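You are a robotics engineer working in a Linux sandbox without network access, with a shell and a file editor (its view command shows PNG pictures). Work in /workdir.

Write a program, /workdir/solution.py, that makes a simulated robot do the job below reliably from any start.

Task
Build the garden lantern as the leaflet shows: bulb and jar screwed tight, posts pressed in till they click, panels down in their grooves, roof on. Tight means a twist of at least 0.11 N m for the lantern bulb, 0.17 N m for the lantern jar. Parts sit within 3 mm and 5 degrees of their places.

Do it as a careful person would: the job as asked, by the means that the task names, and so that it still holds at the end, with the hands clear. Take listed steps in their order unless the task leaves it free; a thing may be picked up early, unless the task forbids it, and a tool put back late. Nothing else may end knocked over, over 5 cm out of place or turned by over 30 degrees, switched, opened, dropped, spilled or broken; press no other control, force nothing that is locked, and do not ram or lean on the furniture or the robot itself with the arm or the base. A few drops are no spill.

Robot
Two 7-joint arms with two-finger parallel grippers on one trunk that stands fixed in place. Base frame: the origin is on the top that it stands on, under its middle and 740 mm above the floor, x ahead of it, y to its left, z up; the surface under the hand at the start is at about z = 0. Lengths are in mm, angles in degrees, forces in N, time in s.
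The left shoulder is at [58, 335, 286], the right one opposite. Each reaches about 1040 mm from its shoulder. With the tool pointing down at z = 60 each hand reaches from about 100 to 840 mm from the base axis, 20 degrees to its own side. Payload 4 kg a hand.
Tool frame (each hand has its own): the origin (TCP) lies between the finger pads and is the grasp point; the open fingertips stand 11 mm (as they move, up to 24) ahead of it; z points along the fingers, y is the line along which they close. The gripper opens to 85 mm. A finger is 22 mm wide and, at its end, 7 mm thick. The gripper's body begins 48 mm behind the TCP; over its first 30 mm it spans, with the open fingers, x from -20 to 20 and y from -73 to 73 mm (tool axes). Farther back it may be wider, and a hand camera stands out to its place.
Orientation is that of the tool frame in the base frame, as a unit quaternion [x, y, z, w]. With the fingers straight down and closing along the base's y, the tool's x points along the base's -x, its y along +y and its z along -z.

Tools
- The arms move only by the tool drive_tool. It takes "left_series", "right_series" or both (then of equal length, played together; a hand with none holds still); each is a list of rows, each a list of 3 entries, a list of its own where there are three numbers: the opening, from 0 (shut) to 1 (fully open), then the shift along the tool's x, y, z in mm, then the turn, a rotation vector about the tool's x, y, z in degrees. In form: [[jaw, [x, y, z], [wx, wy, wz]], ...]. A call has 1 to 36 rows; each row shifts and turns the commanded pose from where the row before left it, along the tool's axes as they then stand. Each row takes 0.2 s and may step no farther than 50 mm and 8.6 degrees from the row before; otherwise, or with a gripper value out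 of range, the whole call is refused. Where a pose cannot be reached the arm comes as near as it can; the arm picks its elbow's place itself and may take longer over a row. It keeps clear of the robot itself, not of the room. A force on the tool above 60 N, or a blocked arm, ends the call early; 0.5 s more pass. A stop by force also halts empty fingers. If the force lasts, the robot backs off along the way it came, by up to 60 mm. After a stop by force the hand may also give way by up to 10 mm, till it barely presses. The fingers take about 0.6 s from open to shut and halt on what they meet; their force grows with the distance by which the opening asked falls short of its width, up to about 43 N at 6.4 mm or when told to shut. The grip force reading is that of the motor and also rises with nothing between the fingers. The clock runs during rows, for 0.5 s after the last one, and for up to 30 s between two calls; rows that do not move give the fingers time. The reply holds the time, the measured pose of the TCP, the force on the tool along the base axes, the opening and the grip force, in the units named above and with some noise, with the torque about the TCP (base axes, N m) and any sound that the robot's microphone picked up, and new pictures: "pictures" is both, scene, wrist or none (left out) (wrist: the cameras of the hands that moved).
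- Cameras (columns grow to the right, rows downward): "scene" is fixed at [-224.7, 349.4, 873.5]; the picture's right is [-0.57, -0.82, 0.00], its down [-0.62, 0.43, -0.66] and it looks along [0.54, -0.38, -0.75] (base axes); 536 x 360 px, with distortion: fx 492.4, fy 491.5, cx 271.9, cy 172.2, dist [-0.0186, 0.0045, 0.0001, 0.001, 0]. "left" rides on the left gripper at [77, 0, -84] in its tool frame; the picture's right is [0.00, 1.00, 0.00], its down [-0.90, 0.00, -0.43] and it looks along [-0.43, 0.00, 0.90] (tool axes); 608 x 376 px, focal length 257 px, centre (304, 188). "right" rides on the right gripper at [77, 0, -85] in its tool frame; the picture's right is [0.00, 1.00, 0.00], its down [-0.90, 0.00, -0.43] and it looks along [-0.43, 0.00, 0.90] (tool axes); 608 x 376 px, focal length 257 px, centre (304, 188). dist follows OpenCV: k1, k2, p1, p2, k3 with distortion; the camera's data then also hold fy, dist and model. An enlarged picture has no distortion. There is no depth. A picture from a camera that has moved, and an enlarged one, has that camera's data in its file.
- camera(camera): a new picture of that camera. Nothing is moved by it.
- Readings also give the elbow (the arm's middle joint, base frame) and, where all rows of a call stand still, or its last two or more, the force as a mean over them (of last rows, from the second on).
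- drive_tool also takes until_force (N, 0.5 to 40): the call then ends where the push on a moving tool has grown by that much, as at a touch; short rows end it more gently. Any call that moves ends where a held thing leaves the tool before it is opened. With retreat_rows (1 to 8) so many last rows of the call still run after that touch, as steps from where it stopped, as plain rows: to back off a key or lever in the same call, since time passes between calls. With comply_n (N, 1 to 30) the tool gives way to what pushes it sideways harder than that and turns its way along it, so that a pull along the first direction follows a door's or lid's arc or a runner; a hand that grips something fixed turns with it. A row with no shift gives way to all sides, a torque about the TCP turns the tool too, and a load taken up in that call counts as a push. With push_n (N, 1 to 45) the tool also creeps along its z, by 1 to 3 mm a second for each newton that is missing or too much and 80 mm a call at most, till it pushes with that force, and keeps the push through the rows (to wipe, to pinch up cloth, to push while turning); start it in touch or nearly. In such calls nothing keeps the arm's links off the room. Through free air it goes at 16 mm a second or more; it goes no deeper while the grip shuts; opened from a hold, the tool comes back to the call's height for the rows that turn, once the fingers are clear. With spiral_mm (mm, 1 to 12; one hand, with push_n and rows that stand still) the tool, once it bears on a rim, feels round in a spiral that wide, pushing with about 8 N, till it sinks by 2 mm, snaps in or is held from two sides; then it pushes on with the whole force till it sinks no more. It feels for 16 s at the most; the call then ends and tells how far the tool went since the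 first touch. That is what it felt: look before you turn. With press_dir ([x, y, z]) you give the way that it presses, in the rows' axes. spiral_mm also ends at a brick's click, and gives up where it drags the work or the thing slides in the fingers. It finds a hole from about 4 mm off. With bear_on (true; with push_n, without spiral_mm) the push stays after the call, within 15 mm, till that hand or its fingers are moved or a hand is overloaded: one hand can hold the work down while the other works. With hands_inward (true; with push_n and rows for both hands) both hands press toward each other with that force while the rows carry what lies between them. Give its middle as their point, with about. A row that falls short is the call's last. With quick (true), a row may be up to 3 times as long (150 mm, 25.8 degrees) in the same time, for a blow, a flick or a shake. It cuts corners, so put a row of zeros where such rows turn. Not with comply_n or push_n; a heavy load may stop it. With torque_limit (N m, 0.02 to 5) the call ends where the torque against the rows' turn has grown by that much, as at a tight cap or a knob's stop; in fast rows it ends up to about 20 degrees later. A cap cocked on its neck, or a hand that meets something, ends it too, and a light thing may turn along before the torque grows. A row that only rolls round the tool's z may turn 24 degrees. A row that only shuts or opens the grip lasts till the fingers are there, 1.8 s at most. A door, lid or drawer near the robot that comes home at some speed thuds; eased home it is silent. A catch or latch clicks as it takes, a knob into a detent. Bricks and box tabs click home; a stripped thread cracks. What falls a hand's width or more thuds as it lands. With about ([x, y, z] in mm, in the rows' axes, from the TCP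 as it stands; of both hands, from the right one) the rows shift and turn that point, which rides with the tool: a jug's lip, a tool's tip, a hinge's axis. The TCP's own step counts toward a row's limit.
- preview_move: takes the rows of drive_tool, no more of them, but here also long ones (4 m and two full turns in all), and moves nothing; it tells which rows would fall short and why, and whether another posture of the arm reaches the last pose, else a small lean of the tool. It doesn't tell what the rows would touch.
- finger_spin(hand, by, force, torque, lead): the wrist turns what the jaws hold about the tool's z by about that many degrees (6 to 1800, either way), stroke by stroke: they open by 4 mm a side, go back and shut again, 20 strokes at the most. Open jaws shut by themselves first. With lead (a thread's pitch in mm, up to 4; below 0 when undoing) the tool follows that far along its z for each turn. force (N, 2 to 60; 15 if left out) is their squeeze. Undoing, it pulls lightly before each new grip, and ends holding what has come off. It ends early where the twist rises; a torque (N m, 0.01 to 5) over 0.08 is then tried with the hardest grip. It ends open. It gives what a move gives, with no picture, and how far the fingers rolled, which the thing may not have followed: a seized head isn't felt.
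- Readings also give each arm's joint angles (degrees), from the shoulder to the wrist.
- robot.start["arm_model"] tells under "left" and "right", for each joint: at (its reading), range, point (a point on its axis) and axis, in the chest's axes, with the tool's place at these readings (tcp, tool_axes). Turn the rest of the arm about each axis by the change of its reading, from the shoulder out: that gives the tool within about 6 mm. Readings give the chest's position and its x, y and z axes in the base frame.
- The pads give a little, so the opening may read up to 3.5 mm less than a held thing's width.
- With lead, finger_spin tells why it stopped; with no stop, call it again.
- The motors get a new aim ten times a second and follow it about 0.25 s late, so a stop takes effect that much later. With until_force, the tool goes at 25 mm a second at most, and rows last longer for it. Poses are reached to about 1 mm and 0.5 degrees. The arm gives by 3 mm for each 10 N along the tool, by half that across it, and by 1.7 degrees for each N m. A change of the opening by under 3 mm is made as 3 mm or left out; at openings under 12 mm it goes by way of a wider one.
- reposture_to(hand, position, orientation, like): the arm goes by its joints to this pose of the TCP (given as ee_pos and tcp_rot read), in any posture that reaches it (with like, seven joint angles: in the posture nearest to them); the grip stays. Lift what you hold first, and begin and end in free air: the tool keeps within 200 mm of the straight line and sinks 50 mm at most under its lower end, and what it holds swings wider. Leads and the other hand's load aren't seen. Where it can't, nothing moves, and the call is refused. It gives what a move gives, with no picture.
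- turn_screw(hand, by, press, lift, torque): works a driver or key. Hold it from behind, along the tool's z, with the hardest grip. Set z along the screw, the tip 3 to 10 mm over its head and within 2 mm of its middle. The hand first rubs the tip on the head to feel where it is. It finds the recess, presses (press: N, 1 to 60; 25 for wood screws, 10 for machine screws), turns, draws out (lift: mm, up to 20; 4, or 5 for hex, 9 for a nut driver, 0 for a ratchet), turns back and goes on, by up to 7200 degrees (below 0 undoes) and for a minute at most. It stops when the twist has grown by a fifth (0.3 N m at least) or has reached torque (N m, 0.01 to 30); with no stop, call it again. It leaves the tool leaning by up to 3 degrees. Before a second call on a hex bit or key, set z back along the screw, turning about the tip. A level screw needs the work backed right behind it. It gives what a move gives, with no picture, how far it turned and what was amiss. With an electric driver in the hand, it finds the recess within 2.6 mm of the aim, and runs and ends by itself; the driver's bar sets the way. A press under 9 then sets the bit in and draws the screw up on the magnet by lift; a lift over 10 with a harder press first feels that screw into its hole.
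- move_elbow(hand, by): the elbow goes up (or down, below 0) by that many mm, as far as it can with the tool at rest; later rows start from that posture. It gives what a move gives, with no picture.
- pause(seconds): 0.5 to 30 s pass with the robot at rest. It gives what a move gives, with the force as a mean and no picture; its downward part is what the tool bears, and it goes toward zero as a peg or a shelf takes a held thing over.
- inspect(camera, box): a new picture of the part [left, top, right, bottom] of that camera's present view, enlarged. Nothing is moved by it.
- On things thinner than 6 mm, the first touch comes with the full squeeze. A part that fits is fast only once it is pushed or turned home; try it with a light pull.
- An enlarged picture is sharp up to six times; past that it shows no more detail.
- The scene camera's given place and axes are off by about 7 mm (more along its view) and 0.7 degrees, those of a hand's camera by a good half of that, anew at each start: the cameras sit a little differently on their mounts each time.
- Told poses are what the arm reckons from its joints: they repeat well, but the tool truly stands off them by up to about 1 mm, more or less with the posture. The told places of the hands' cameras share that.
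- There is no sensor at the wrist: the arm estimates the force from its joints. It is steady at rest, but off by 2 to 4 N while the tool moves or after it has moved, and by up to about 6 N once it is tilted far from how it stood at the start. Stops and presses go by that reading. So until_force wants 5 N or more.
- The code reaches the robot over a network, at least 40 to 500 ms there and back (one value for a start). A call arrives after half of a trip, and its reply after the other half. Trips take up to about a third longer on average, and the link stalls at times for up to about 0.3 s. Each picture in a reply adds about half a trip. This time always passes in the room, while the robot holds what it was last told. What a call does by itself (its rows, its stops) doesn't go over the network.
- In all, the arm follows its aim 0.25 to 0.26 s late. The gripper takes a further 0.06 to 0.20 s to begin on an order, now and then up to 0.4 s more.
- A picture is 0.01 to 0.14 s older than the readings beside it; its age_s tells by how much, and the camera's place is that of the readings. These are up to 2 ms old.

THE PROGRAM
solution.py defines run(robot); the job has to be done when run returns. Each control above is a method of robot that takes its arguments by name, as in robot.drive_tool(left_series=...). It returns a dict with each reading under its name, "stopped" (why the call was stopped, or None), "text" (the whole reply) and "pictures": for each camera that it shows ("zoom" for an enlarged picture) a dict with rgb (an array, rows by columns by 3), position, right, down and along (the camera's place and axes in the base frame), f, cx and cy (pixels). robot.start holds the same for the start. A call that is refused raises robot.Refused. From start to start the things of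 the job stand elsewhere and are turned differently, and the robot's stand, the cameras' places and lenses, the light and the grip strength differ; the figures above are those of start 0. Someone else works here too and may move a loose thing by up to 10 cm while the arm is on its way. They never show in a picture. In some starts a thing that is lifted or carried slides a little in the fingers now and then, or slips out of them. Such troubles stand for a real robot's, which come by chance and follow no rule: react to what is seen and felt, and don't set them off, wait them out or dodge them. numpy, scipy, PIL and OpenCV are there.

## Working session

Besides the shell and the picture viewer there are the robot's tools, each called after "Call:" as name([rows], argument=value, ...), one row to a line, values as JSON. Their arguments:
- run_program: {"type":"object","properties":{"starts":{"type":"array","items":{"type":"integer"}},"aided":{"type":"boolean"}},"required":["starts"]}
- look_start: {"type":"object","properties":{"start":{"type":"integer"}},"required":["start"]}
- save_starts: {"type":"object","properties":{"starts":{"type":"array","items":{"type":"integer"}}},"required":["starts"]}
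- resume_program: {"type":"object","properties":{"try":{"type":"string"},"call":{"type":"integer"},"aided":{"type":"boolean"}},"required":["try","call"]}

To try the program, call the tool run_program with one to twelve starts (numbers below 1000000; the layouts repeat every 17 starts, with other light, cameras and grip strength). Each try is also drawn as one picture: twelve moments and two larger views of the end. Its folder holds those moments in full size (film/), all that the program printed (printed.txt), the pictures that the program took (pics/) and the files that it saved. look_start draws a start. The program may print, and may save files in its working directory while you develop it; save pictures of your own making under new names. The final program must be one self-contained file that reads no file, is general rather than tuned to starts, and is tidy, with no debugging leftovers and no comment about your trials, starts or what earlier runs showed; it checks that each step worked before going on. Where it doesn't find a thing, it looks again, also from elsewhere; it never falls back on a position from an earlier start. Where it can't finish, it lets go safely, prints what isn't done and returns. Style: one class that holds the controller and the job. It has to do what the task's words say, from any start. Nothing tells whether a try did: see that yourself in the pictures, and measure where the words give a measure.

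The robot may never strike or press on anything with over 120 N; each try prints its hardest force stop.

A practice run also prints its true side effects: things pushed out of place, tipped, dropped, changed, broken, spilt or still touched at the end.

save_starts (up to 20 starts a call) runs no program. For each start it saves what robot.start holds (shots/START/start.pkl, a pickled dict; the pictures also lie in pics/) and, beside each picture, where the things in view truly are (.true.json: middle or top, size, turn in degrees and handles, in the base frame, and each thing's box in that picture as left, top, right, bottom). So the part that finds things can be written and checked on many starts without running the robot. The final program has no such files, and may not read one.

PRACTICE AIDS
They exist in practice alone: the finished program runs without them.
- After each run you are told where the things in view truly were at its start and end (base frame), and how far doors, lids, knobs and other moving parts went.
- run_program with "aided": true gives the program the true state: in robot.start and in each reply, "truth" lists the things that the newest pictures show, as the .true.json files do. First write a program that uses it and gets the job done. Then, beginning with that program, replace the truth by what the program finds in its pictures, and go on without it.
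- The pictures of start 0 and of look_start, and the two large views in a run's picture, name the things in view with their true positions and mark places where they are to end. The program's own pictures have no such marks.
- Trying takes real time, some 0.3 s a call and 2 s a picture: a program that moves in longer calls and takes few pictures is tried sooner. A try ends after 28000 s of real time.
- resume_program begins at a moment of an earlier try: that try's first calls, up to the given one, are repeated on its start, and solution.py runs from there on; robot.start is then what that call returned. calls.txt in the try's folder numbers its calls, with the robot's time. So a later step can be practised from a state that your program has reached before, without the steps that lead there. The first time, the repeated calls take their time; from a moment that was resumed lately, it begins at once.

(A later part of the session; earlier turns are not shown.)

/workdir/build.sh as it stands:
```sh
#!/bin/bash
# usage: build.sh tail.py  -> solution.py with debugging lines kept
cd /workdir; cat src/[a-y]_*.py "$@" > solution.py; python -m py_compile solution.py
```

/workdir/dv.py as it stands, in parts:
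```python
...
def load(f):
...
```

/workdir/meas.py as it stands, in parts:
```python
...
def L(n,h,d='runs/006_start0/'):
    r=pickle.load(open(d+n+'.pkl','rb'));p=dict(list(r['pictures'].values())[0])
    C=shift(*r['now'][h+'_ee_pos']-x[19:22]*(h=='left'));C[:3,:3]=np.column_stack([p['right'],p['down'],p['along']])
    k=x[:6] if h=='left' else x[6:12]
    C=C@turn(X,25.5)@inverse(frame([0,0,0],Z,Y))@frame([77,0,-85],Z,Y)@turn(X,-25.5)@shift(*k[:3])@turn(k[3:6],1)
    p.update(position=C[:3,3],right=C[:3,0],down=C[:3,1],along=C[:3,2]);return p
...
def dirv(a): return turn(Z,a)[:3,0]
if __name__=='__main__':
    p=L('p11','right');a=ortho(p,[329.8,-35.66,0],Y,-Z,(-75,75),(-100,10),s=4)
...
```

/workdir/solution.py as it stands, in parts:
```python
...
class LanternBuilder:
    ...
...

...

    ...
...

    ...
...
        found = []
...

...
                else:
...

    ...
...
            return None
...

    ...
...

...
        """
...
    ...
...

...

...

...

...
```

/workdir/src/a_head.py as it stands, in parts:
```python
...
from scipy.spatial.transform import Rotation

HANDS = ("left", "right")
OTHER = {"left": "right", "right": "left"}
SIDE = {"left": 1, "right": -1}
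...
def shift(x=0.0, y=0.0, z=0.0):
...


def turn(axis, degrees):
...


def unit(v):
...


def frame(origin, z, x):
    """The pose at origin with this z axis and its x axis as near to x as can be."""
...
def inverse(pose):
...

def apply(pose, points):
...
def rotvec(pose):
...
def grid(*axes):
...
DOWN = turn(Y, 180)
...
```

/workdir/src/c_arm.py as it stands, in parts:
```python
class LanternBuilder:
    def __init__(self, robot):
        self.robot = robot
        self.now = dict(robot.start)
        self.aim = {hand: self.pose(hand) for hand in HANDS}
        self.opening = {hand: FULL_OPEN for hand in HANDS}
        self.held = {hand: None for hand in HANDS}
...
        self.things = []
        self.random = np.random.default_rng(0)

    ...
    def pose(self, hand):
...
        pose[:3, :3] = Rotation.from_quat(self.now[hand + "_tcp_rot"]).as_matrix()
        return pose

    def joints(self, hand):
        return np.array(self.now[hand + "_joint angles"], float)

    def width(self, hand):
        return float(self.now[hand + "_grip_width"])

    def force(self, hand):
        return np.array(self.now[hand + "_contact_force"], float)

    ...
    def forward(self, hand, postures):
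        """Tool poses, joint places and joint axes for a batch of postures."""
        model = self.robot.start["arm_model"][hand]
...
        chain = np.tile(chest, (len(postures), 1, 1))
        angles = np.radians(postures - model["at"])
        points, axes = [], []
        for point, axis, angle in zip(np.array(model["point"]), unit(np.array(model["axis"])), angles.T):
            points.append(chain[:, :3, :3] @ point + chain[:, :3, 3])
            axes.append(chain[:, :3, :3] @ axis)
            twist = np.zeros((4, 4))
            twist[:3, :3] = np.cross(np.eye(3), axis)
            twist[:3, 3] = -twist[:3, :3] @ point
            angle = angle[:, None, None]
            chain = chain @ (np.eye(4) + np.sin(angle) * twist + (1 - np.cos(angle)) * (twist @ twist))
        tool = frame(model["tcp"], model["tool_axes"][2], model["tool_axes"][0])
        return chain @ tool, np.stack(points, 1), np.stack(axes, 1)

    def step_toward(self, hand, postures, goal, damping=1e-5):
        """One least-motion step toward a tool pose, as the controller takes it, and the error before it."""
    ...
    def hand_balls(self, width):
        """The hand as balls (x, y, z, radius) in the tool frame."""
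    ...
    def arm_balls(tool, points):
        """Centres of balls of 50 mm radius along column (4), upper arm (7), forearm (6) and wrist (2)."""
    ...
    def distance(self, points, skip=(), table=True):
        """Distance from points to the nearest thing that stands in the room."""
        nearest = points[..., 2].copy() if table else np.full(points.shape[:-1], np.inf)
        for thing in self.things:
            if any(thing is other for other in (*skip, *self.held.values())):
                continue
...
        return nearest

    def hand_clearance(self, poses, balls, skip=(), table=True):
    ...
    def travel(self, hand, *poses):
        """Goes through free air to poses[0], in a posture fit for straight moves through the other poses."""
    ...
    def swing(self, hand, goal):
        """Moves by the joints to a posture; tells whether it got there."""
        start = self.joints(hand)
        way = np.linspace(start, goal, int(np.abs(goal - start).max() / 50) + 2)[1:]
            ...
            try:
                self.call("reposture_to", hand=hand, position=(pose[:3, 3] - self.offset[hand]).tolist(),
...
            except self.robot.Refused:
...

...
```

View /workdir/v/a.png

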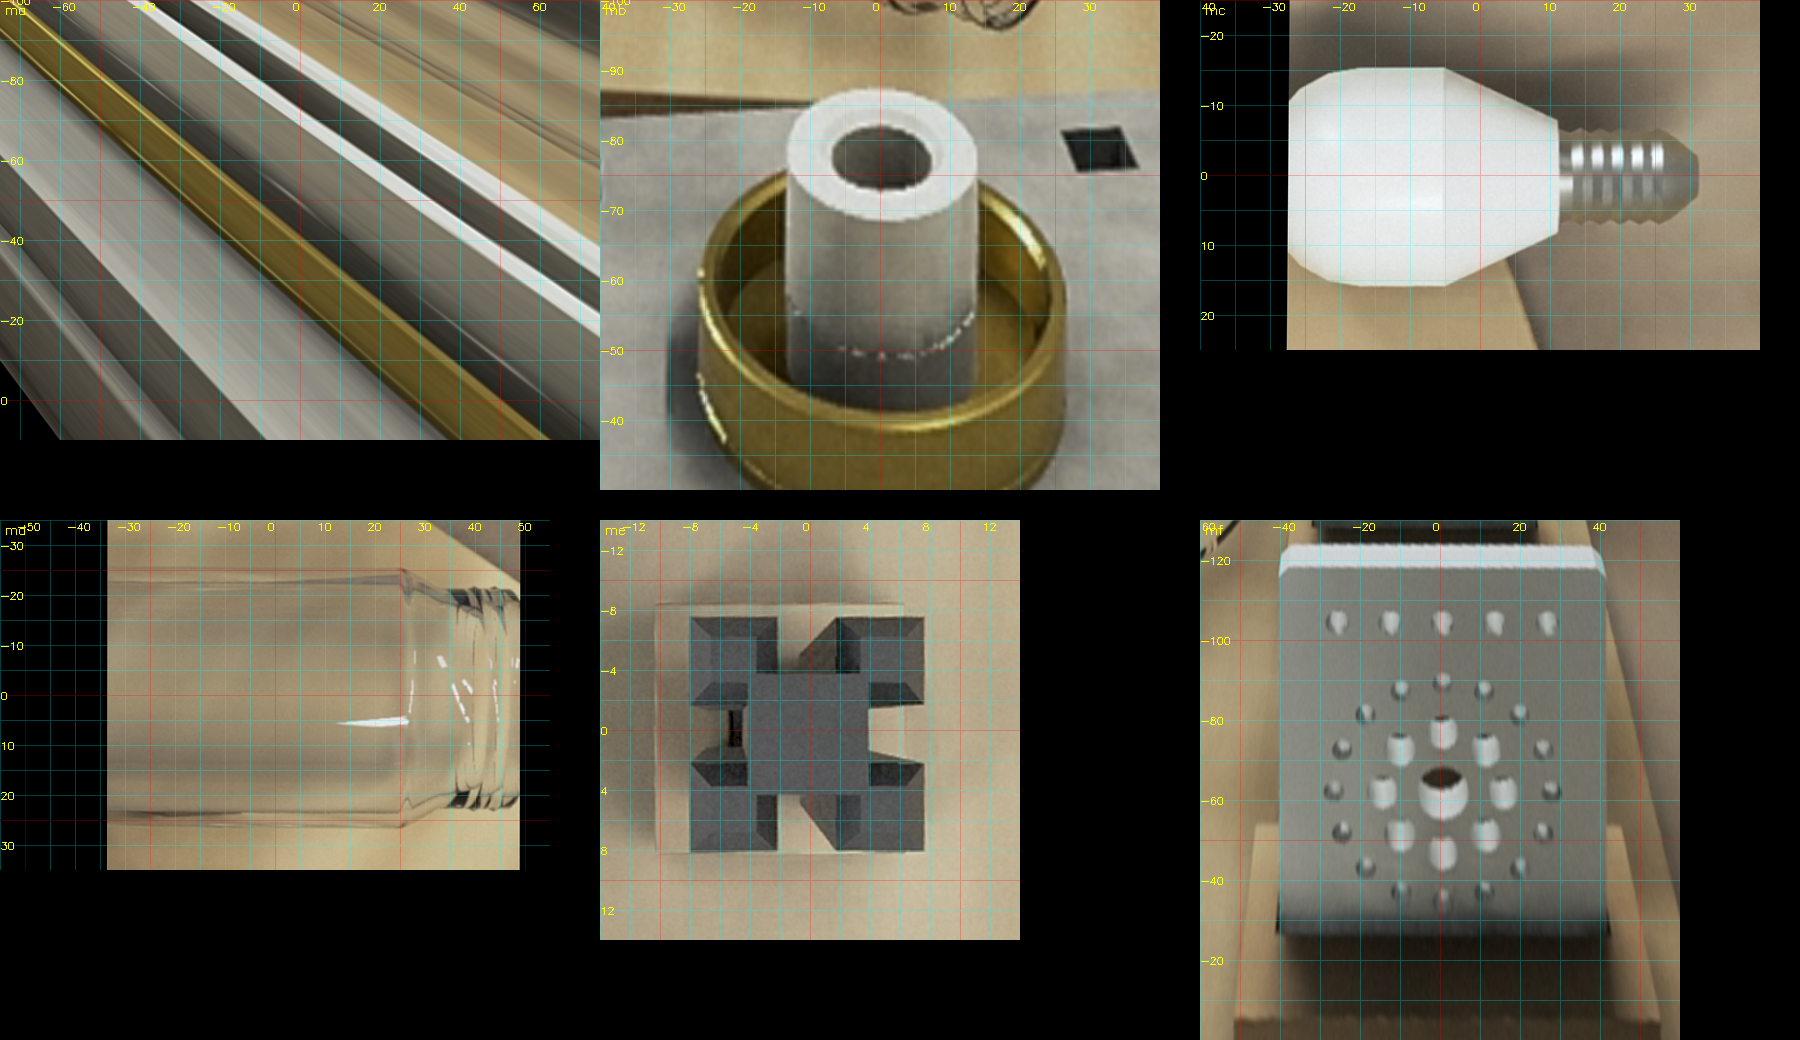

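```bash
cd /workdir/src
sed -i 's/^from scipy.spatial.transform import Rotation/from scipy.optimize import least_squares\nfrom scipy.spatial import ConvexHull\nfrom scipy.spatial.transform import Rotation/' a_head.py
cat >> a_head.py <<'E'
CAMERA = frame([77, 0, -85], Z, Y) @ turn(X, -25.5)  # a hand's camera in its tool frame, as designed
E
cat > b_shapes.py <<'E'

# How the colour changes outward across a thing's edge; ANY stands for any change.
DARK, WHITE, ANY = (1 / 3, 1 / 3, 1 / 3), (0, 0, -1), (0, 0, 0)


def solid(points, tone=ANY):
    """A convex piece of a thing. One without a tone is not looked for in pictures."""
    points = np.asarray(points, float)
    low, high = points.min(0), points.max(0)
    planes = np.vstack([ConvexHull(points).equations, np.c_[np.eye(3), -high], np.c_[-np.eye(3), low]])
    return Record(points=points, planes=np.unique(planes.round(4), axis=0), low=low, high=high, tone=tone)


def square(side, z):
    return np.array([[1, 1, 0], [-1, 1, 0], [-1, -1, 0], [1, -1, 0]]) * side / 2 + Z * z


def circle(diameter, z, count=24):
    angles = np.linspace(0, 2 * np.pi, count, endpoint=False)
    return np.c_[np.cos(angles), np.sin(angles), 0 * angles] * diameter / 2 + Z * z


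def stack(section, *levels, tone=ANY):
    """A convex piece through squares or circles given as (size, z)."""
    return solid(np.vstack([section(*level) for level in levels]), tone)


def shape(*solids, marks=(), balls=()):
    """A thing: convex pieces, further outlines on it as (polygon, tone), and balls that cover it."""
    points = np.vstack([piece.points for piece in solids])
    return Record(solids=solids, marks=marks, balls=np.array(balls, float), points=points,
                  low=points.min(0), high=points.max(0))


BOARD_TOP, DECK, COLLAR_TOP, SOCKET_TOP = 9.0, 46.0, 58.5, 78.5
HOLES = square(90, DECK)
PANEL_FACE = [(x * a, y, z * b) for a, b in ((40.6, 53.5), (38.3, 56)) for x, y, z in grid([-1, 1], [-1.5, 1.5], [-1, 1])]

# Parts have their origin in their middle and z upward as they stand in the lantern; the rest stand on their origin.
SHAPES = {
    "plinth": shape(stack(square, (132, 0), (132, 27), tone=None), stack(square, (120, 27), (120, DECK), tone=None),
                    stack(circle, (52, DECK), (52, COLLAR_TOP), tone=None),
                    stack(circle, (27, DECK), (27, SOCKET_TOP), tone=None),
                    marks=[(square(120, DECK), ANY), (circle(26.6, SOCKET_TOP), WHITE)]
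                    + [(square(10.4, 0) + hole, DARK) for hole in HOLES]),
    "bulb": shape(stack(circle, (16, -11.2), (31.2, 5), (31.2, 15.5), (28.8, 21.5), (22, 26.5), (12, 29.9), (2, 31),
                        tone=WHITE),
                  stack(circle, (5.4, -31), (12.8, -26.5), (12.8, -11.2)),
                  balls=[[0, 0, 15, 16], [0, 0, 3, 16], [0, 0, -14, 8], [0, 0, -24, 7]]),
    "jar": shape(stack(circle, (43, -35), (51.6, -25), (51.6, 45.5), (48, 47.5)), stack(circle, (43.5, -47.5), (43.5, -35)),
                 balls=grid([0], [0], [-27, -9, 9, 27], [29])),
    "post": shape(stack(square, (16, -48.5), (16, 63.5), (13, 66.5), tone=DARK),
                  stack(square, (8, -66.5), (10, -64.5), (10, -48.5), tone=DARK),
                  balls=grid([0], [0], np.linspace(-57, 57, 9), [12])),
    "panel": shape(solid(PANEL_FACE), balls=grid([-35, -12, 12, 35], [0], [-50, -25, 0, 25, 50], [8])),
    "roof": shape(stack(square, (136, -27.5), (136, -24.5), (22, 9), tone=DARK),
                  stack(square, (116, -35.5), (116, -27.5), tone=DARK),
                  stack(circle, (20, 9), (20, 30), tone=DARK), stack(circle, (25, 30), (25, 35.5), tone=DARK),
                  balls=grid([-55, -18, 18, 55], [-55, -18, 18, 55], [-22], [18])),
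    "board": shape(solid(grid([-140, 140], [-110, 110], [0, BOARD_TOP]))),
    "leaflet": shape(solid([(x, y, z) for x, z in ((-96.5, 0), (54, 265), (96.5, 0)) for y in (-210, 210)], WHITE)),
    "mast": shape(stack(circle, (88, 0), (88, 85)), solid(grid([-125, 78], [-27, 27], [75, 105])),
                  solid(np.vstack([circle(60, 100), circle(60, 900) - 170 * X]))),
    "unseen": shape(solid(grid([100, 800], [-700, 700], [0, 150])), solid(grid([560, 800], [-700, 700], [0, 270]))),
    "wall": shape(solid(grid([780, 900], [-1500, 1500], [0, 2000]))),
}
E
python - <<'E'
import re
s=open('c_arm.py').read()
a=s.index("            for place, half, is_round");b=s.index("        return nearest\n")
s=s[:a]+'''            form = SHAPES[thing.kind]
            local = apply(inverse(thing.pose), points)
            near = ((local > form.low - 120) & (local < form.high + 120)).all(-1)
            for piece in form.solids:
                depth = (local[near] @ piece.planes[:, :3].T + piece.planes[:, 3]).max(1)
                nearest[near] = np.minimum(nearest[near], depth)
'''+s[b:]
s=s.replace("self.mount = {hand: np.eye(4) for hand in HANDS}","self.mount = {hand: CAMERA for hand in HANDS}\n        self.offset = {hand: np.zeros(3) for hand in HANDS}  # from a hand's told places to the common ones")
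s=s.replace('pose = shift(*self.now[hand + "_ee_pos"])','pose = shift(*self.offset[hand] + self.now[hand + "_ee_pos"])')
s=s.replace('chest = shift(*self.robot.start["chest position"])','chest = shift(*self.offset[hand] + self.robot.start["chest position"])')
s=s.replace('position=pose[:3, 3].tolist(), like=posture.tolist(),\n                          orientation=Rotation.from_matrix(pose[:3, :3]).as_quat().tolist())','position=(pose[:3, 3] - self.offset[hand]).tolist(),\n                          orientation=Rotation.from_matrix(pose[:3, :3]).as_quat().tolist(), like=posture.tolist())')
open('c_arm.py','w').write(s)
E
cat > d_vision.py <<'E'

    # ---------------------------------------------------------------- pictures

    def picture(self, hand, box):
        """An enlarged picture of a box of a hand's camera, with all that is needed to measure in it."""
        shot = self.robot.inspect(camera=hand, box=[int(round(edge)) for edge in box])["pictures"]["zoom"]
        tool = frame(self.now[hand + "_ee_pos"], shot["along"], shot["right"])
        tool[:3, :3] = tool[:3, :3] @ CAMERA[:3, :3].T
        arm = self.arm_balls(*self.forward(OTHER[hand], self.joints(OTHER[hand])[None])[:2])[0]
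        robot = [np.c_[arm, np.full(len(arm), 50)]]
        for each in HANDS:
            balls = self.hand_balls(self.width(each))
            robot.append(np.c_[apply(self.pose(each), balls[:, :3]), balls[:, 3] + 2])
        return Record(hand=hand, tool=tool, f=shot["f"], centre=np.array([shot["cx"], shot["cy"]]) - 0.5,
                      rgb=cv2.GaussianBlur(shot["rgb"].astype(np.float32), (0, 0), 0.7), robot=np.vstack(robot))

    def picture_of(self, hand, points, margin=12):
        """An enlarged picture that just holds these points and a margin in mm round them."""
        local = apply(inverse(self.pose(hand) @ self.mount[hand]), points)
        lens = self.robot.start["pictures"][hand]
        scale = lens["f"] / np.maximum(local[:, 2:], 30)
        size = np.array(lens["rgb"].shape[1::-1])
        pixels = local[:, :2] * scale + [lens["cx"], lens["cy"]]
        low, high = np.clip([(pixels - margin * scale).min(0), (pixels + margin * scale).max(0)], 0, size)
        half = size / 2 * np.clip(((high - low) / size).max(), 1 / 6, 0.9)
        middle = np.clip((low + high) / 2, half, size - half)
        return self.picture(hand, [*middle - half, *middle + half])

    def eye(self, view):
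        return shift(*self.offset[view.hand]) @ view.tool @ self.mount[view.hand]

    def project(self, view, points):
        local = apply(inverse(self.eye(view)), points)
        return local[..., :2] / np.maximum(local[..., 2:], 1) * view.f + view.centre

    @staticmethod
    def sample(image, pixels, outside=np.nan):
        pixels = np.clip(pixels, -5, 5000).astype(np.float32)
        return cv2.remap(image, pixels[..., 0], pixels[..., 1], cv2.INTER_LINEAR, borderValue=[outside] * 4)

    @staticmethod
    def viewpoint(target, far, bearing, slant):
        """The tool pose whose camera looks at target, clear of the fingers, toward bearing and slant from plumb."""
        pose = turn(Z, bearing) @ turn(Y, 10 - slant) @ DOWN
        camera = pose @ CAMERA
        return shift(*target - camera[:3, :3] @ unit(np.array([0, -0.27, 1])) * far - camera[:3, 3]) @ pose

    # ---------------------------------------------------------------- fitting shapes to edges

    def outline(self, thing, pose, view):
        """Points on the edges that a thing would show: in its own frame, as pixels, their normals and tones."""
        form, origin = SHAPES[thing.kind], self.eye(view)[:3, 3]
        loops = [(polygon, tone, -1) for polygon, tone in form.marks]
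        for number, piece in enumerate(form.solids):
            if piece.tone is not None:
                corners = self.project(view, apply(pose, piece.points)).astype(np.float32)
                loops.append((piece.points[cv2.convexHull(corners, returnPoints=False)[:, 0]], piece.tone, number))
        found = []
        for polygon, tone, number in loops:
            corners = self.project(view, apply(pose, polygon))
            sides = np.roll(corners, -1, 0) - corners
            ends = np.r_[0, np.cumsum(np.linalg.norm(sides, axis=1) + 1e-6)]
            count = int(np.clip(2.5 * np.sqrt(ends[-1]), 8, 200))
            at = np.interp((np.arange(count) + 0.5) / count * ends[-1], ends, np.arange(len(ends)))
            side = at.astype(int)
            points = polygon[side] + (np.roll(polygon, -1, 0) - polygon)[side] * (at - side)[:, None]
            sense = np.sign(cv2.contourArea(corners.astype(np.float32), oriented=True))
            found.append(np.c_[points, unit(sides[side, ::-1]) * [sense, -sense], np.tile([*tone, number], (count, 1))])
        found = np.vstack(found)
        pixels = self.project(view, apply(pose, found[:, :3]))
        keep = ((pixels > 4) & (pixels < np.array(view.rgb.shape[1::-1]) - 5)).all(1)
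        found, pixels = found[keep], pixels[keep]
        keep = ~self.hidden(thing, pose, view, apply(pose, found[:, :3]) - origin, found[:, 8])
        return found[keep, :3], pixels[keep], found[keep, 3:5], found[keep, 5:8]

    def hidden(self, thing, pose, view, rays, owners):
        """Which rays to a thing's edges are blocked, or go on into something that looks the same."""
        origin = self.eye(view)[:3, 3]
        is_dark = SHAPES[thing.kind].solids[0].tone == DARK
        balls = view.robot[:, :3] - origin
        along = unit(rays) @ balls.T
        lengths = np.linalg.norm(rays, axis=1, keepdims=True)
        blocked = ((along > 45) & (along < lengths + 150 * is_dark)
                   & ((balls ** 2).sum(1) - along ** 2 < view.robot[:, 3] ** 2)).any(1)
        for other in [thing] + [each for each in self.things if each is not thing and each.kind != "unseen"]:
            back = inverse(pose if other is thing else self.place_of(other))
            start, ways = apply(back, origin), rays @ back[:3, :3].T
            for number, piece in enumerate(SHAPES[other.kind].solids):
                growth = -0.3 if other is thing or other.kind in ("board", "plinth") else 1.0
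                rates = ways @ piece.planes[:, :3].T + 1e-9
                times = (growth - piece.planes[:, :3] @ start - piece.planes[:, 3]) / rates
                enter = np.where(rates < 0, times, 0).max(1)
                meets = np.maximum(enter, 0) < np.where(rates > 0, times, np.inf).min(1)
                if other is thing:
                    blocked |= meets & (owners != number) & ((enter < 1) | (owners >= 0))
                else:
                    blocked |= meets & ((enter < 1) | (is_dark and piece.tone == DARK))
        return blocked

    def place_of(self, thing):
        for hand in HANDS:
            if self.held[hand] is thing:
                return self.pose(hand) @ thing.in_hand
        return thing.pose

    def edges(self, thing, pose, view, reach):
        """The picture's strongest edges within reach (mm) across a thing's outline, and how its pose moves that."""
        points, pixels, normals, tones = self.outline(thing, pose, view)
        if len(points) < 8:
            return None
        scale = np.linalg.norm(apply(pose, points) - self.eye(view)[:3, 3], axis=1) / view.f
        span = int(max(5, reach / np.median(scale)))
        across = np.arange(-span - 1, span + 2)
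        path = pixels[:, None] + across[:, None] * normals[:, None]
        profile = np.mean([self.sample(view.rgb, path + along * normals[:, None, ::-1] * [1, -1])
                           for along in (-2, -1, 0, 1, 2)], 0)
        change = np.nan_to_num(profile[:, 2:] - profile[:, :-2])
        rise = np.where(tones.any(1)[:, None], (change * tones[:, None]).sum(2), np.linalg.norm(change, axis=2) / 1.5)
        before, middle, after = rise[:, :-2], rise[:, 1:-1], rise[:, 2:]
        peaks = np.where((middle > before) & (middle >= after) & (middle > 0), middle, 0)
        places = across[2:-2] + np.clip((after - before) / np.maximum(4 * middle - 2 * before - 2 * after, 1e-6), -1, 1)
        best = np.argsort(-peaks, axis=1)[:, :6]
        peaks = np.take_along_axis(peaks, best, 1)
        moved = [self.project(view, apply(pose @ self.nudge(step), points)) for step in np.eye(6) * 0.01]
        return Record(view=view, points=points, pixels=pixels, normals=normals, scale=scale,
                      offsets=np.take_along_axis(places, best, 1) * scale[:, None],
                      strengths=0.7 * peaks ** 2 / (peaks ** 2 + 5 ** 2) + 0.3 * peaks / (peaks.max(1, keepdims=True) + 3),
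                      slopes=(((np.array(moved) - pixels) * normals).sum(2) * scale / 0.01).T)

    @staticmethod
    def nudge(change):
        return shift(*change[:3]) @ turn(change[3:6], 1)

    def fit(self, thing, guess, views, spread):
        """Fits a thing's pose to the edges in views.

        spread tells how far off the guess may be, along and about its own axes. The answer holds the pose, the share
        of the outline that lies on edges (score) and those edges.
        """
        spread, pose = np.array(spread, float), guess
        size = np.abs(SHAPES[thing.kind].points).max(0)
        levers = np.hypot(np.roll(size, 1), np.roll(size, 2))
        reach = 2 * np.hypot(spread[:3].max(), (np.radians(spread[3:]) * levers).max()) + 2
        for stage, reach in enumerate((reach, reach / 3 + 1.5, 1.5)):
            seen = [edges for edges in (self.edges(thing, pose, view, reach) for view in views) if edges]
            if not seen:
                return Record(pose=guess, score=0.0, seen=[])
            offsets, strengths, slopes, scale = (np.concatenate([getattr(edges, name) for edges in seen])
                                                 for name in ("offsets", "strengths", "slopes", "scale"))
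            drift = inverse(guess) @ pose
            drift = np.r_[drift[:3, 3], rotvec(drift)]
            change = np.zeros(6)
            if stage < 2:
                change = self.search(offsets, strengths, slopes, reach, spread / 3 ** stage, drift, spread)
            for blur in np.geomspace(reach / 8, reach / 20, 8):
                misses = (offsets - (slopes @ change)[:, None]) / np.hypot(blur + 0.2, scale)[:, None]
                votes = strengths * np.exp(-misses ** 2 / 2)
                weights, targets = votes.max(1), offsets[np.arange(len(votes)), votes.argmax(1)]
                weighted = slopes.T * weights * 300 / len(weights)
                change = np.linalg.solve(weighted @ slopes + np.diag(spread ** -2), weighted @ targets - drift / spread ** 2)
            pose = pose @ self.nudge(change)
        parts = np.cumsum([len(edges.points) for edges in seen])[:-1]
        for edges, target, weight in zip(seen, np.split(targets, parts), np.split(weights, parts)):
            edges.targets, edges.weights = edges.pixels + edges.normals * (target / edges.scale)[:, None], weight
        return Record(pose=pose, score=float(weights.mean()), seen=seen)

    def search(self, offsets, strengths, slopes, reach, width, drift, spread):
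        """The small change of pose that puts most of an outline on edges, by a narrowing random search."""
        bins = np.linspace(-reach, reach, 81)
        tries = self.random.normal(size=(3000, 6)) * width
        tries[0] = 0
        for blur in reach / np.array([8, 12, 18, 25]):
            table = (strengths[..., None] * np.exp(-((offsets[..., None] - bins) / (blur + 0.2)) ** 2 / 2)).max(1)
            index = np.clip(tries @ slopes.T * (40 / reach) + 40.5, 0, 80).astype(int)
            score = table[np.arange(len(table)), index].mean(1) - 0.004 * (((tries + drift) / spread) ** 2).sum(1)
            best = tries[np.argsort(-score)[:40]]
            tries = np.vstack([best, best.repeat(25, 0) + self.random.normal(size=(1000, 6)) * width * 2 * blur / reach])
        return best[0]

    def calibrate(self, hand, fits):
        """Finds how a hand's camera sits from fits of one thing seen from several sides; returns that thing's pose."""
        seen = [edges for fit in fits for edges in fit.seen]

        def misses(change):
            self.mount[hand], pose = CAMERA @ self.nudge(change), fits[0].pose @ self.nudge(change[6:])
            return np.concatenate([((self.project(edges.view, apply(pose, edges.points)) - edges.targets)
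                                    * edges.normals).sum(1) * edges.scale * edges.weights for edges in seen]
                                  + [change[:3] / 8, change[3:6]])

        change = least_squares(misses, np.zeros(12)).x
        change = least_squares(misses, change, loss="soft_l1", f_scale=0.2).x
        self.mount[hand] = CAMERA @ self.nudge(change)
        print('calib', hand, change[:6].round(2), np.abs(misses(change)).mean().round(3))  #DBG
        return fits[0].pose @ self.nudge(change[6:])
E
cd ..; cat > dbg.py <<'E'

import pickle,time
np.set_printoptions(suppress=True,precision=2,linewidth=170)
_pic=LanternBuilder.picture
def _picture(self,hand,box):
    v=_pic(self,hand,box); self.npic=getattr(self,'npic',0)+1
    d=dict(vars(v)); d['rgb']=v.rgb.round().astype(np.uint8)
    d.update(mount=dict(self.mount),offset=dict(self.offset),things=[(t.kind,self.place_of(t)) for t in self.things],clock=self.now['clock'])
    pickle.dump(d,open('v%03d.pkl'%self.npic,'wb')); v.n=self.npic
    return v
LanternBuilder.picture=_picture
def P(T): return '%s z%s x%s'%(T[:3,3].round(1),(T[:3,2]*57.3).round(1),round(float(np.degrees(np.arctan2(T[1,0],T[0,0]))),1))
def truth(b):
    out={}
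    for c in('scene','left','right'):
        for t in b.robot.camera(camera=c)['truth']: out[(t['name'],tuple(t['centre']))]=t
    return list(out.values())
E
cat > e4.py <<'E'
def run(robot):
    b=LanternBuilder(robot)
    b.things=[Record(kind=k,pose=np.eye(4)) for k in('mast','unseen','wall')]
    for h in HANDS: b.travel(h,shift(300,SIDE[h]*330,380)@DOWN)
    for h in HANDS:
        for x,y in((300,330),(300,80),(500,80),(500,330)):
            b.travel(h,shift(x,SIDE[h]*y,380)@turn(Y,8)@DOWN); b.picture(h,[110,0,498,240])
    tr=truth(b); pickle.dump(tr,open('truth.pkl','wb'))
    t=[t for t in tr if 'plinth' in t['name']][0]
    pl=Record(kind='plinth',pose=shift(*t['centre'][:2])@turn(Z,t['yaw'])); b.things.append(pl)
    for h in('right','left'):
        fits=[]
        for az,sl in((0,35),(80,30),(160,30)):
            b.travel(h,b.viewpoint(apply(pl.pose,Z*DECK),300,SIDE[h]*az-SIDE[h]*40,sl))
            v=b.picture_of(h,apply(pl.pose,square(120,DECK)),15)
            f=b.fit(pl,pl.pose,[v],[6,6,4,1,1,2]); print(h,az,P(f.pose),round(f.score,2),b.joints(h),b.now['clock']); fits.append(f)
        print(P(b.calibrate(h,fits)),t['centre'],t['yaw'])
        if h=='right': b.travel(h,shift(330,-380,380)@DOWN)
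    for n in('bulb','jar'):
        c=np.array([t for t in tr if n in t['name']][0]['centre'])
        for az,sl in((60,0),(0,25)):
            try: b.travel(h,b.viewpoint(c,380,az,sl))
            except RuntimeError as e: print(e)
            b.picture_of(h,c[None],60)
E
./build.sh dbg.py e4.py
```

```text
(no output)
```

Call:
run_program(starts=[1,2], aided=true)

```text
start 1: the program crashed; ended at 0 s after 0 calls; force stops 0; side effects: none; picture: runs/007_start1/film.png
truly, at the start (base frame, mm): lantern plinth middle [388.0, -64.0, 40.0], turned 99.0 degrees; pierced panel middle [248.0, 255.0, 65.0], turned -87.0 degrees; pierced panel middle [308.0, 258.0, 65.0], turned -87.0 degrees; pierced panel middle [368.0, 261.0, 65.0], turned -87.0 degrees; pierced panel middle [428.0, 265.0, 65.0], turned -87.0 degrees; lantern roof middle [368.0, -330.0, 45.0], turned 7.0 degrees; lantern bulb middle [298.0, 105.0, 25.0], turned -38.0 degrees; lantern jar middle [319.0, 45.0, 26.0], turned 39.0 degrees; grooved post middle [242.0, -218.0, 77.0], turned -96.0 degrees; grooved post middle [236.0, -272.0, 77.0], turned -96.0 degrees; grooved post middle [230.0, -325.0, 77.0], turned -96.0 degrees; grooved post middle [224.0, -379.0, 77.0], turned -96.0 degrees; lantern leaflet middle [613.0, -74.0, 133.0], turned -89.0 degrees; post board middle [328.0, -309.0, 14.0], turned -96.0 degrees; panel board middle [340.0, 215.0, 16.0], turned -87.0 degrees
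truly, at the end (base frame, mm): lantern plinth middle [388.0, -64.0, 40.0], turned 99.0 degrees; pierced panel middle [248.0, 255.0, 65.0], turned -87.0 degrees; pierced panel middle [308.0, 258.0, 65.0], turned -87.0 degrees; pierced panel middle [368.0, 261.0, 65.0], turned -87.0 degrees; pierced panel middle [428.0, 265.0, 65.0], turned -87.0 degrees; lantern roof middle [368.0, -330.0, 45.0], turned 7.0 degrees; lantern bulb middle [298.0, 105.0, 25.0], turned -38.0 degrees; lantern jar middle [319.0, 45.0, 26.0], turned 39.0 degrees; grooved post middle [242.0, -218.0, 77.0], turned -96.0 degrees; grooved post middle [236.0, -272.0, 77.0], turned -96.0 degrees; grooved post middle [230.0, -325.0, 77.0], turned -96.0 degrees; grooved post middle [224.0, -379.0, 77.0], turned -96.0 degrees; lantern leaflet middle [613.0, -74.0, 133.0], turned -89.0 degrees; post board middle [328.0, -309.0, 14.0], turned -96.0 degrees; panel board middle [340.0, 215.0, 16.0], turned -87.0 degrees
Traceback (most recent call last):
  File "solution.py", line 626, in run
    b=LanternBuilder(robot)
  File "solution.py", line 146, in __init__
    self.aim = {hand: self.pose(hand) for hand in HANDS}
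                      ~~~~~~~~~^^^^^^
  File "solution.py", line 162, in pose
    pose = shift(*self.offset[hand] + self.now[hand + "_ee_pos"])
                  ^^^^^^^^^^^
AttributeError: 'LanternBuilder' object has no attribute 'offset'

start 2: the program crashed; ended at 0 s after 0 calls; force stops 0; side effects: none; picture: runs/007_start2/film.png
truly, at the start (base frame, mm): lantern plinth middle [233.0, -8.0, 40.0], turned -141.0 degrees; pierced panel middle [182.0, 261.0, 65.0], turned -92.0 degrees; pierced panel middle [242.0, 259.0, 65.0], turned -92.0 degrees; pierced panel middle [302.0, 257.0, 65.0], turned -92.0 degrees; pierced panel middle [362.0, 255.0, 65.0], turned -92.0 degrees; lantern roof middle [325.0, -190.0, 45.0], turned 85.0 degrees; lantern bulb middle [168.0, 147.0, 24.0], turned -25.0 degrees; lantern jar middle [323.0, 127.0, 35.0], turned -64.0 degrees; grooved post middle [195.0, -209.0, 77.0], turned -90.0 degrees; grooved post middle [195.0, -263.0, 77.0], turned -90.0 degrees; grooved post middle [195.0, -317.0, 77.0], turned -90.0 degrees; grooved post middle [195.0, -371.0, 77.0], turned -90.0 degrees; lantern leaflet middle [560.0, -29.0, 133.0], turned -91.0 degrees; panel board middle [271.0, 213.0, 16.0], turned -92.0 degrees; post board middle [290.0, -290.0, 14.0], turned -90.0 degrees
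truly, at the end (base frame, mm): lantern plinth middle [233.0, -8.0, 40.0], turned -141.0 degrees; pierced panel middle [182.0, 261.0, 65.0], turned -92.0 degrees; pierced panel middle [242.0, 259.0, 65.0], turned -92.0 degrees; pierced panel middle [302.0, 257.0, 65.0], turned -92.0 degrees; pierced panel middle [362.0, 255.0, 65.0], turned -92.0 degrees; lantern roof middle [325.0, -190.0, 45.0], turned 85.0 degrees; lantern bulb middle [168.0, 147.0, 24.0], turned -25.0 degrees; lantern jar middle [323.0, 127.0, 35.0], turned -64.0 degrees; grooved post middle [195.0, -209.0, 77.0], turned -90.0 degrees; grooved post middle [195.0, -263.0, 77.0], turned -90.0 degrees; grooved post middle [195.0, -317.0, 77.0], turned -90.0 degrees; grooved post middle [195.0, -371.0, 77.0], turned -90.0 degrees; lantern leaflet middle [560.0, -29.0, 133.0], turned -91.0 degrees; panel board middle [271.0, 213.0, 16.0], turned -92.0 degrees; post board middle [290.0, -290.0, 14.0], turned -90.0 degrees
Traceback (most recent call last):
  File "solution.py", line 626, in run
    b=LanternBuilder(robot)
  File "solution.py", line 146, in __init__
    self.aim = {hand: self.pose(hand) for hand in HANDS}
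                      ~~~~~~~~~^^^^^^
  File "solution.py", line 162, in pose
    pose = shift(*self.offset[hand] + self.now[hand + "_ee_pos"])
                  ^^^^^^^^^^^
AttributeError: 'LanternBuilder' object has no attribute 'offset'
```

```bash
cd /workdir; python - <<'E'
s=open('src/c_arm.py').read()
l='        self.aim = {hand: self.pose(hand) for hand in HANDS}\n'
s=s.replace(l,'').replace('        self.things = []\n',l+'        self.things = []\n')
open('src/c_arm.py','w').write(s)
E
cat >> dbg.py <<'E'
import builtins,os
_log=open('log.txt','a') if os.path.exists('printed.txt') else None
def print(*a,**k): builtins.print(*a,**k,file=_log,flush=True)
E
cat > mock.py <<'E'
"""Kinematic stand-in for the robot, to catch plain errors and to test planning offline."""
import pickle,json,numpy as np,runpy,sys,os
def load_truth(s):
    d={}
    for k in (s,{14:31}.get(s,s)):
      for c in ['scene','left','right']:
        for t in json.load(open(f'/workdir/shots/{k}/pics/000_{c}.true.json'))['things']:
            if not any(o['name']==t['name'] and np.abs(np.subtract(o['centre'],t['centre'])).max()<5 for o in d.values()): d[len(d)]=t
    return list(d.values())
class Mock:
    class Refused(Exception):pass
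    def __init__(s,G,start):
        s.G=G; s.start=pickle.load(open(f'/workdir/shots/{start}/start.pkl','rb')); s.truth=load_truth(start)
        s.k=G['LanternBuilder'](s); s.q={h:s.k.joints(h) for h in G['HANDS']}; s.w={h:85. for h in s.q}; s.t=0; s.calls=0
    def reply(s):
        r={'stopped':None,'clock':round(s.t,1),'text':'','truth':s.truth};s.calls+=1
        for h in s.q:
            T=s.k.forward(h,s.q[h][None])[0][0]
            r.update({h+'_ee_pos':T[:3,3].tolist(),h+'_tcp_rot':s.G['Rotation'].from_matrix(T[:3,:3]).as_quat().tolist(),h+'_joint angles':s.q[h].tolist(),h+'_grip_width':s.w[h],h+'_contact_force':[0,0,0]})
        return r
    def drive_tool(s,**k):
        G=s.G
        for h in s.q:
            T=s.k.forward(h,s.q[h][None])[0][0]
            for j,d,w in k.get(h+'_series',[]):
                T=T@G['shift'](*d)@G['turn'](w,1); s.w[h]=j*85; s.t+=.2
                for _ in range(4): s.q[h]=s.k.step_toward(h,s.q[h][None],T)[0][0]
        s.t+=.6
        return s.reply()
    def reposture_to(s,hand,position,orientation,like): s.q[hand]=np.array(like); s.t+=3; return s.reply()
    def pause(s,seconds): return s.reply()
    def camera(s,camera): return {'truth':s.truth}
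    def inspect(s,camera,box):
        C=s.k.forward(camera,s.q[camera][None])[0][0]@s.G['CAMERA'];z=608/(box[2]-box[0])
        return {'pictures':{'zoom':dict(rgb=np.random.randint(100,110,(376,608,3)).astype(np.uint8),position=C[:3,3],right=C[:3,0],down=C[:3,1],along=C[:3,2],f=257.4*z,cx=(304-box[0])*z,cy=(188-box[1])*z)}}
if __name__=='__main__':
    os.makedirs('/tmp/mock',exist_ok=True); os.chdir('/tmp/mock')
    G=runpy.run_path('/workdir/solution.py')
    for a in sys.argv[1:]: G['run'](Mock(G,int(a)))
E
./build.sh dbg.py e4.py; time python mock.py 1 2
```

```text
right 0 [386.7 -64.   -0.7] z[ 0.2 -0.1 57.3] x99.0 0.07 [ -60.15   12.97 -107.13  127.94   26.85   33.23  155.67] 34.8
right 80 [389.3 -60.2  -0.9] z[-0.3  0.1 57.3] x97.8 0.07 [ 19.81  33.13 -63.46  95.63  46.37  84.42  46.6 ] 45.0
right 160 [385.2 -66.6  -1.6] z[-0.2 -0.4 57.3] x99.1 0.06 [ 25.88  44.97 -41.46  63.    27.37 101.31  -2.54] 48.4
calib right [-1.02 -3.05  0.71  0.03 -0.07 -0.01] 0.102
[387.  -63.7  -4.9] z[-0.3 -0.4 57.3] x98.9 [388.0, -64.0, 40.0] 99.0
left 0 [387.9 -63.7  -0.8] z[-0.1  0.2 57.3] x99.5 0.06 [  3.36  19.04 -66.49 114.56  44.03  41.92 125.28] 56.4
left 80 [388.4 -64.3   2.5] z[-0.1 -0.1 57.3] x99.7 0.06 [ 48.29  38.8  -35.71  71.95  38.8   87.36  54.38] 59.8Traceback (most recent call last):
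  File "/workdir/mock.py", line 39, in <module>
    for a in sys.argv[1:]: G['run'](Mock(G,int(a)))
                           ~~~~~~~~^^^^^^^^^^^^^^^^
  File "/workdir/solution.py", line 641, in run
    b.travel(h,b.viewpoint(apply(pl.pose,Z*DECK),300,SIDE[h]*az-SIDE[h]*40,sl))
    ~~~~~~~~^^^^^^^^^^^^^^^^^^^^^^^^^^^^^^^^^^^^^^^^^^^^^^^^^^^^^^^^^^^^^^^^^^^
  File "/workdir/solution.py", line 371, in travel
    raise RuntimeError(f"the {hand} hand finds no way to {poses[0][:3, 3].round()}")
RuntimeError: the left hand finds no way to [ 413. -108.  251.]

real	0m1.679s
user	0m2.148s
sys	0m0.130s
```

```bash
cd /workdir; sed -i 's/b.travel(h,shift(330,-380,380)@DOWN)/b.travel(h,shift(330,-560,380)@turn(Z,-60)@DOWN)/; s/SIDE\[h\]\*az-SIDE\[h\]\*40/SIDE[h]*(az+10)/' e4.py; python - <<'E'
s=open('src/b_shapes.py').read()
s=s.replace('''"wall": shape(solid(grid([780, 900], [-1500, 1500], [0, 2000]))),''','''"wall": shape(solid(grid([760, 900], [-1500, 1500], [0, 2000])), solid(grid([-900, 900], [740, 900], [0, 2000]))),''')
open('src/b_shapes.py','w').write(s)
E
./build.sh dbg.py e4.py; time python mock.py 0 1 2 3 4 5 6 7 8 9 10 11 12 13 14 15 16 2>&1 | grep -v "^right\|^left\|^calib\|^\["
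```

```text
the left hand finds no way to [ 33.  14. 297.]
real	0m26.784s
user	0m37.119s
sys	0m0.330s
```

```bash
cd /workdir; tail -25 solution.py | head -8
```

```text
def print(*a,**k): builtins.print(*a,**k,file=_log,flush=True)
def run(robot):
    b=LanternBuilder(robot)
    b.things=[Record(kind=k,pose=np.eye(4)) for k in('mast','unseen','wall')]
    for h in HANDS: b.travel(h,shift(300,SIDE[h]*330,380)@DOWN)
    for h in HANDS:
        for x,y in((300,330),(300,80),(500,80),(500,330)):
            b.travel(h,shift(x,SIDE[h]*y,380)@turn(Y,8)@DOWN); b.picture(h,[110,0,498,240])
```

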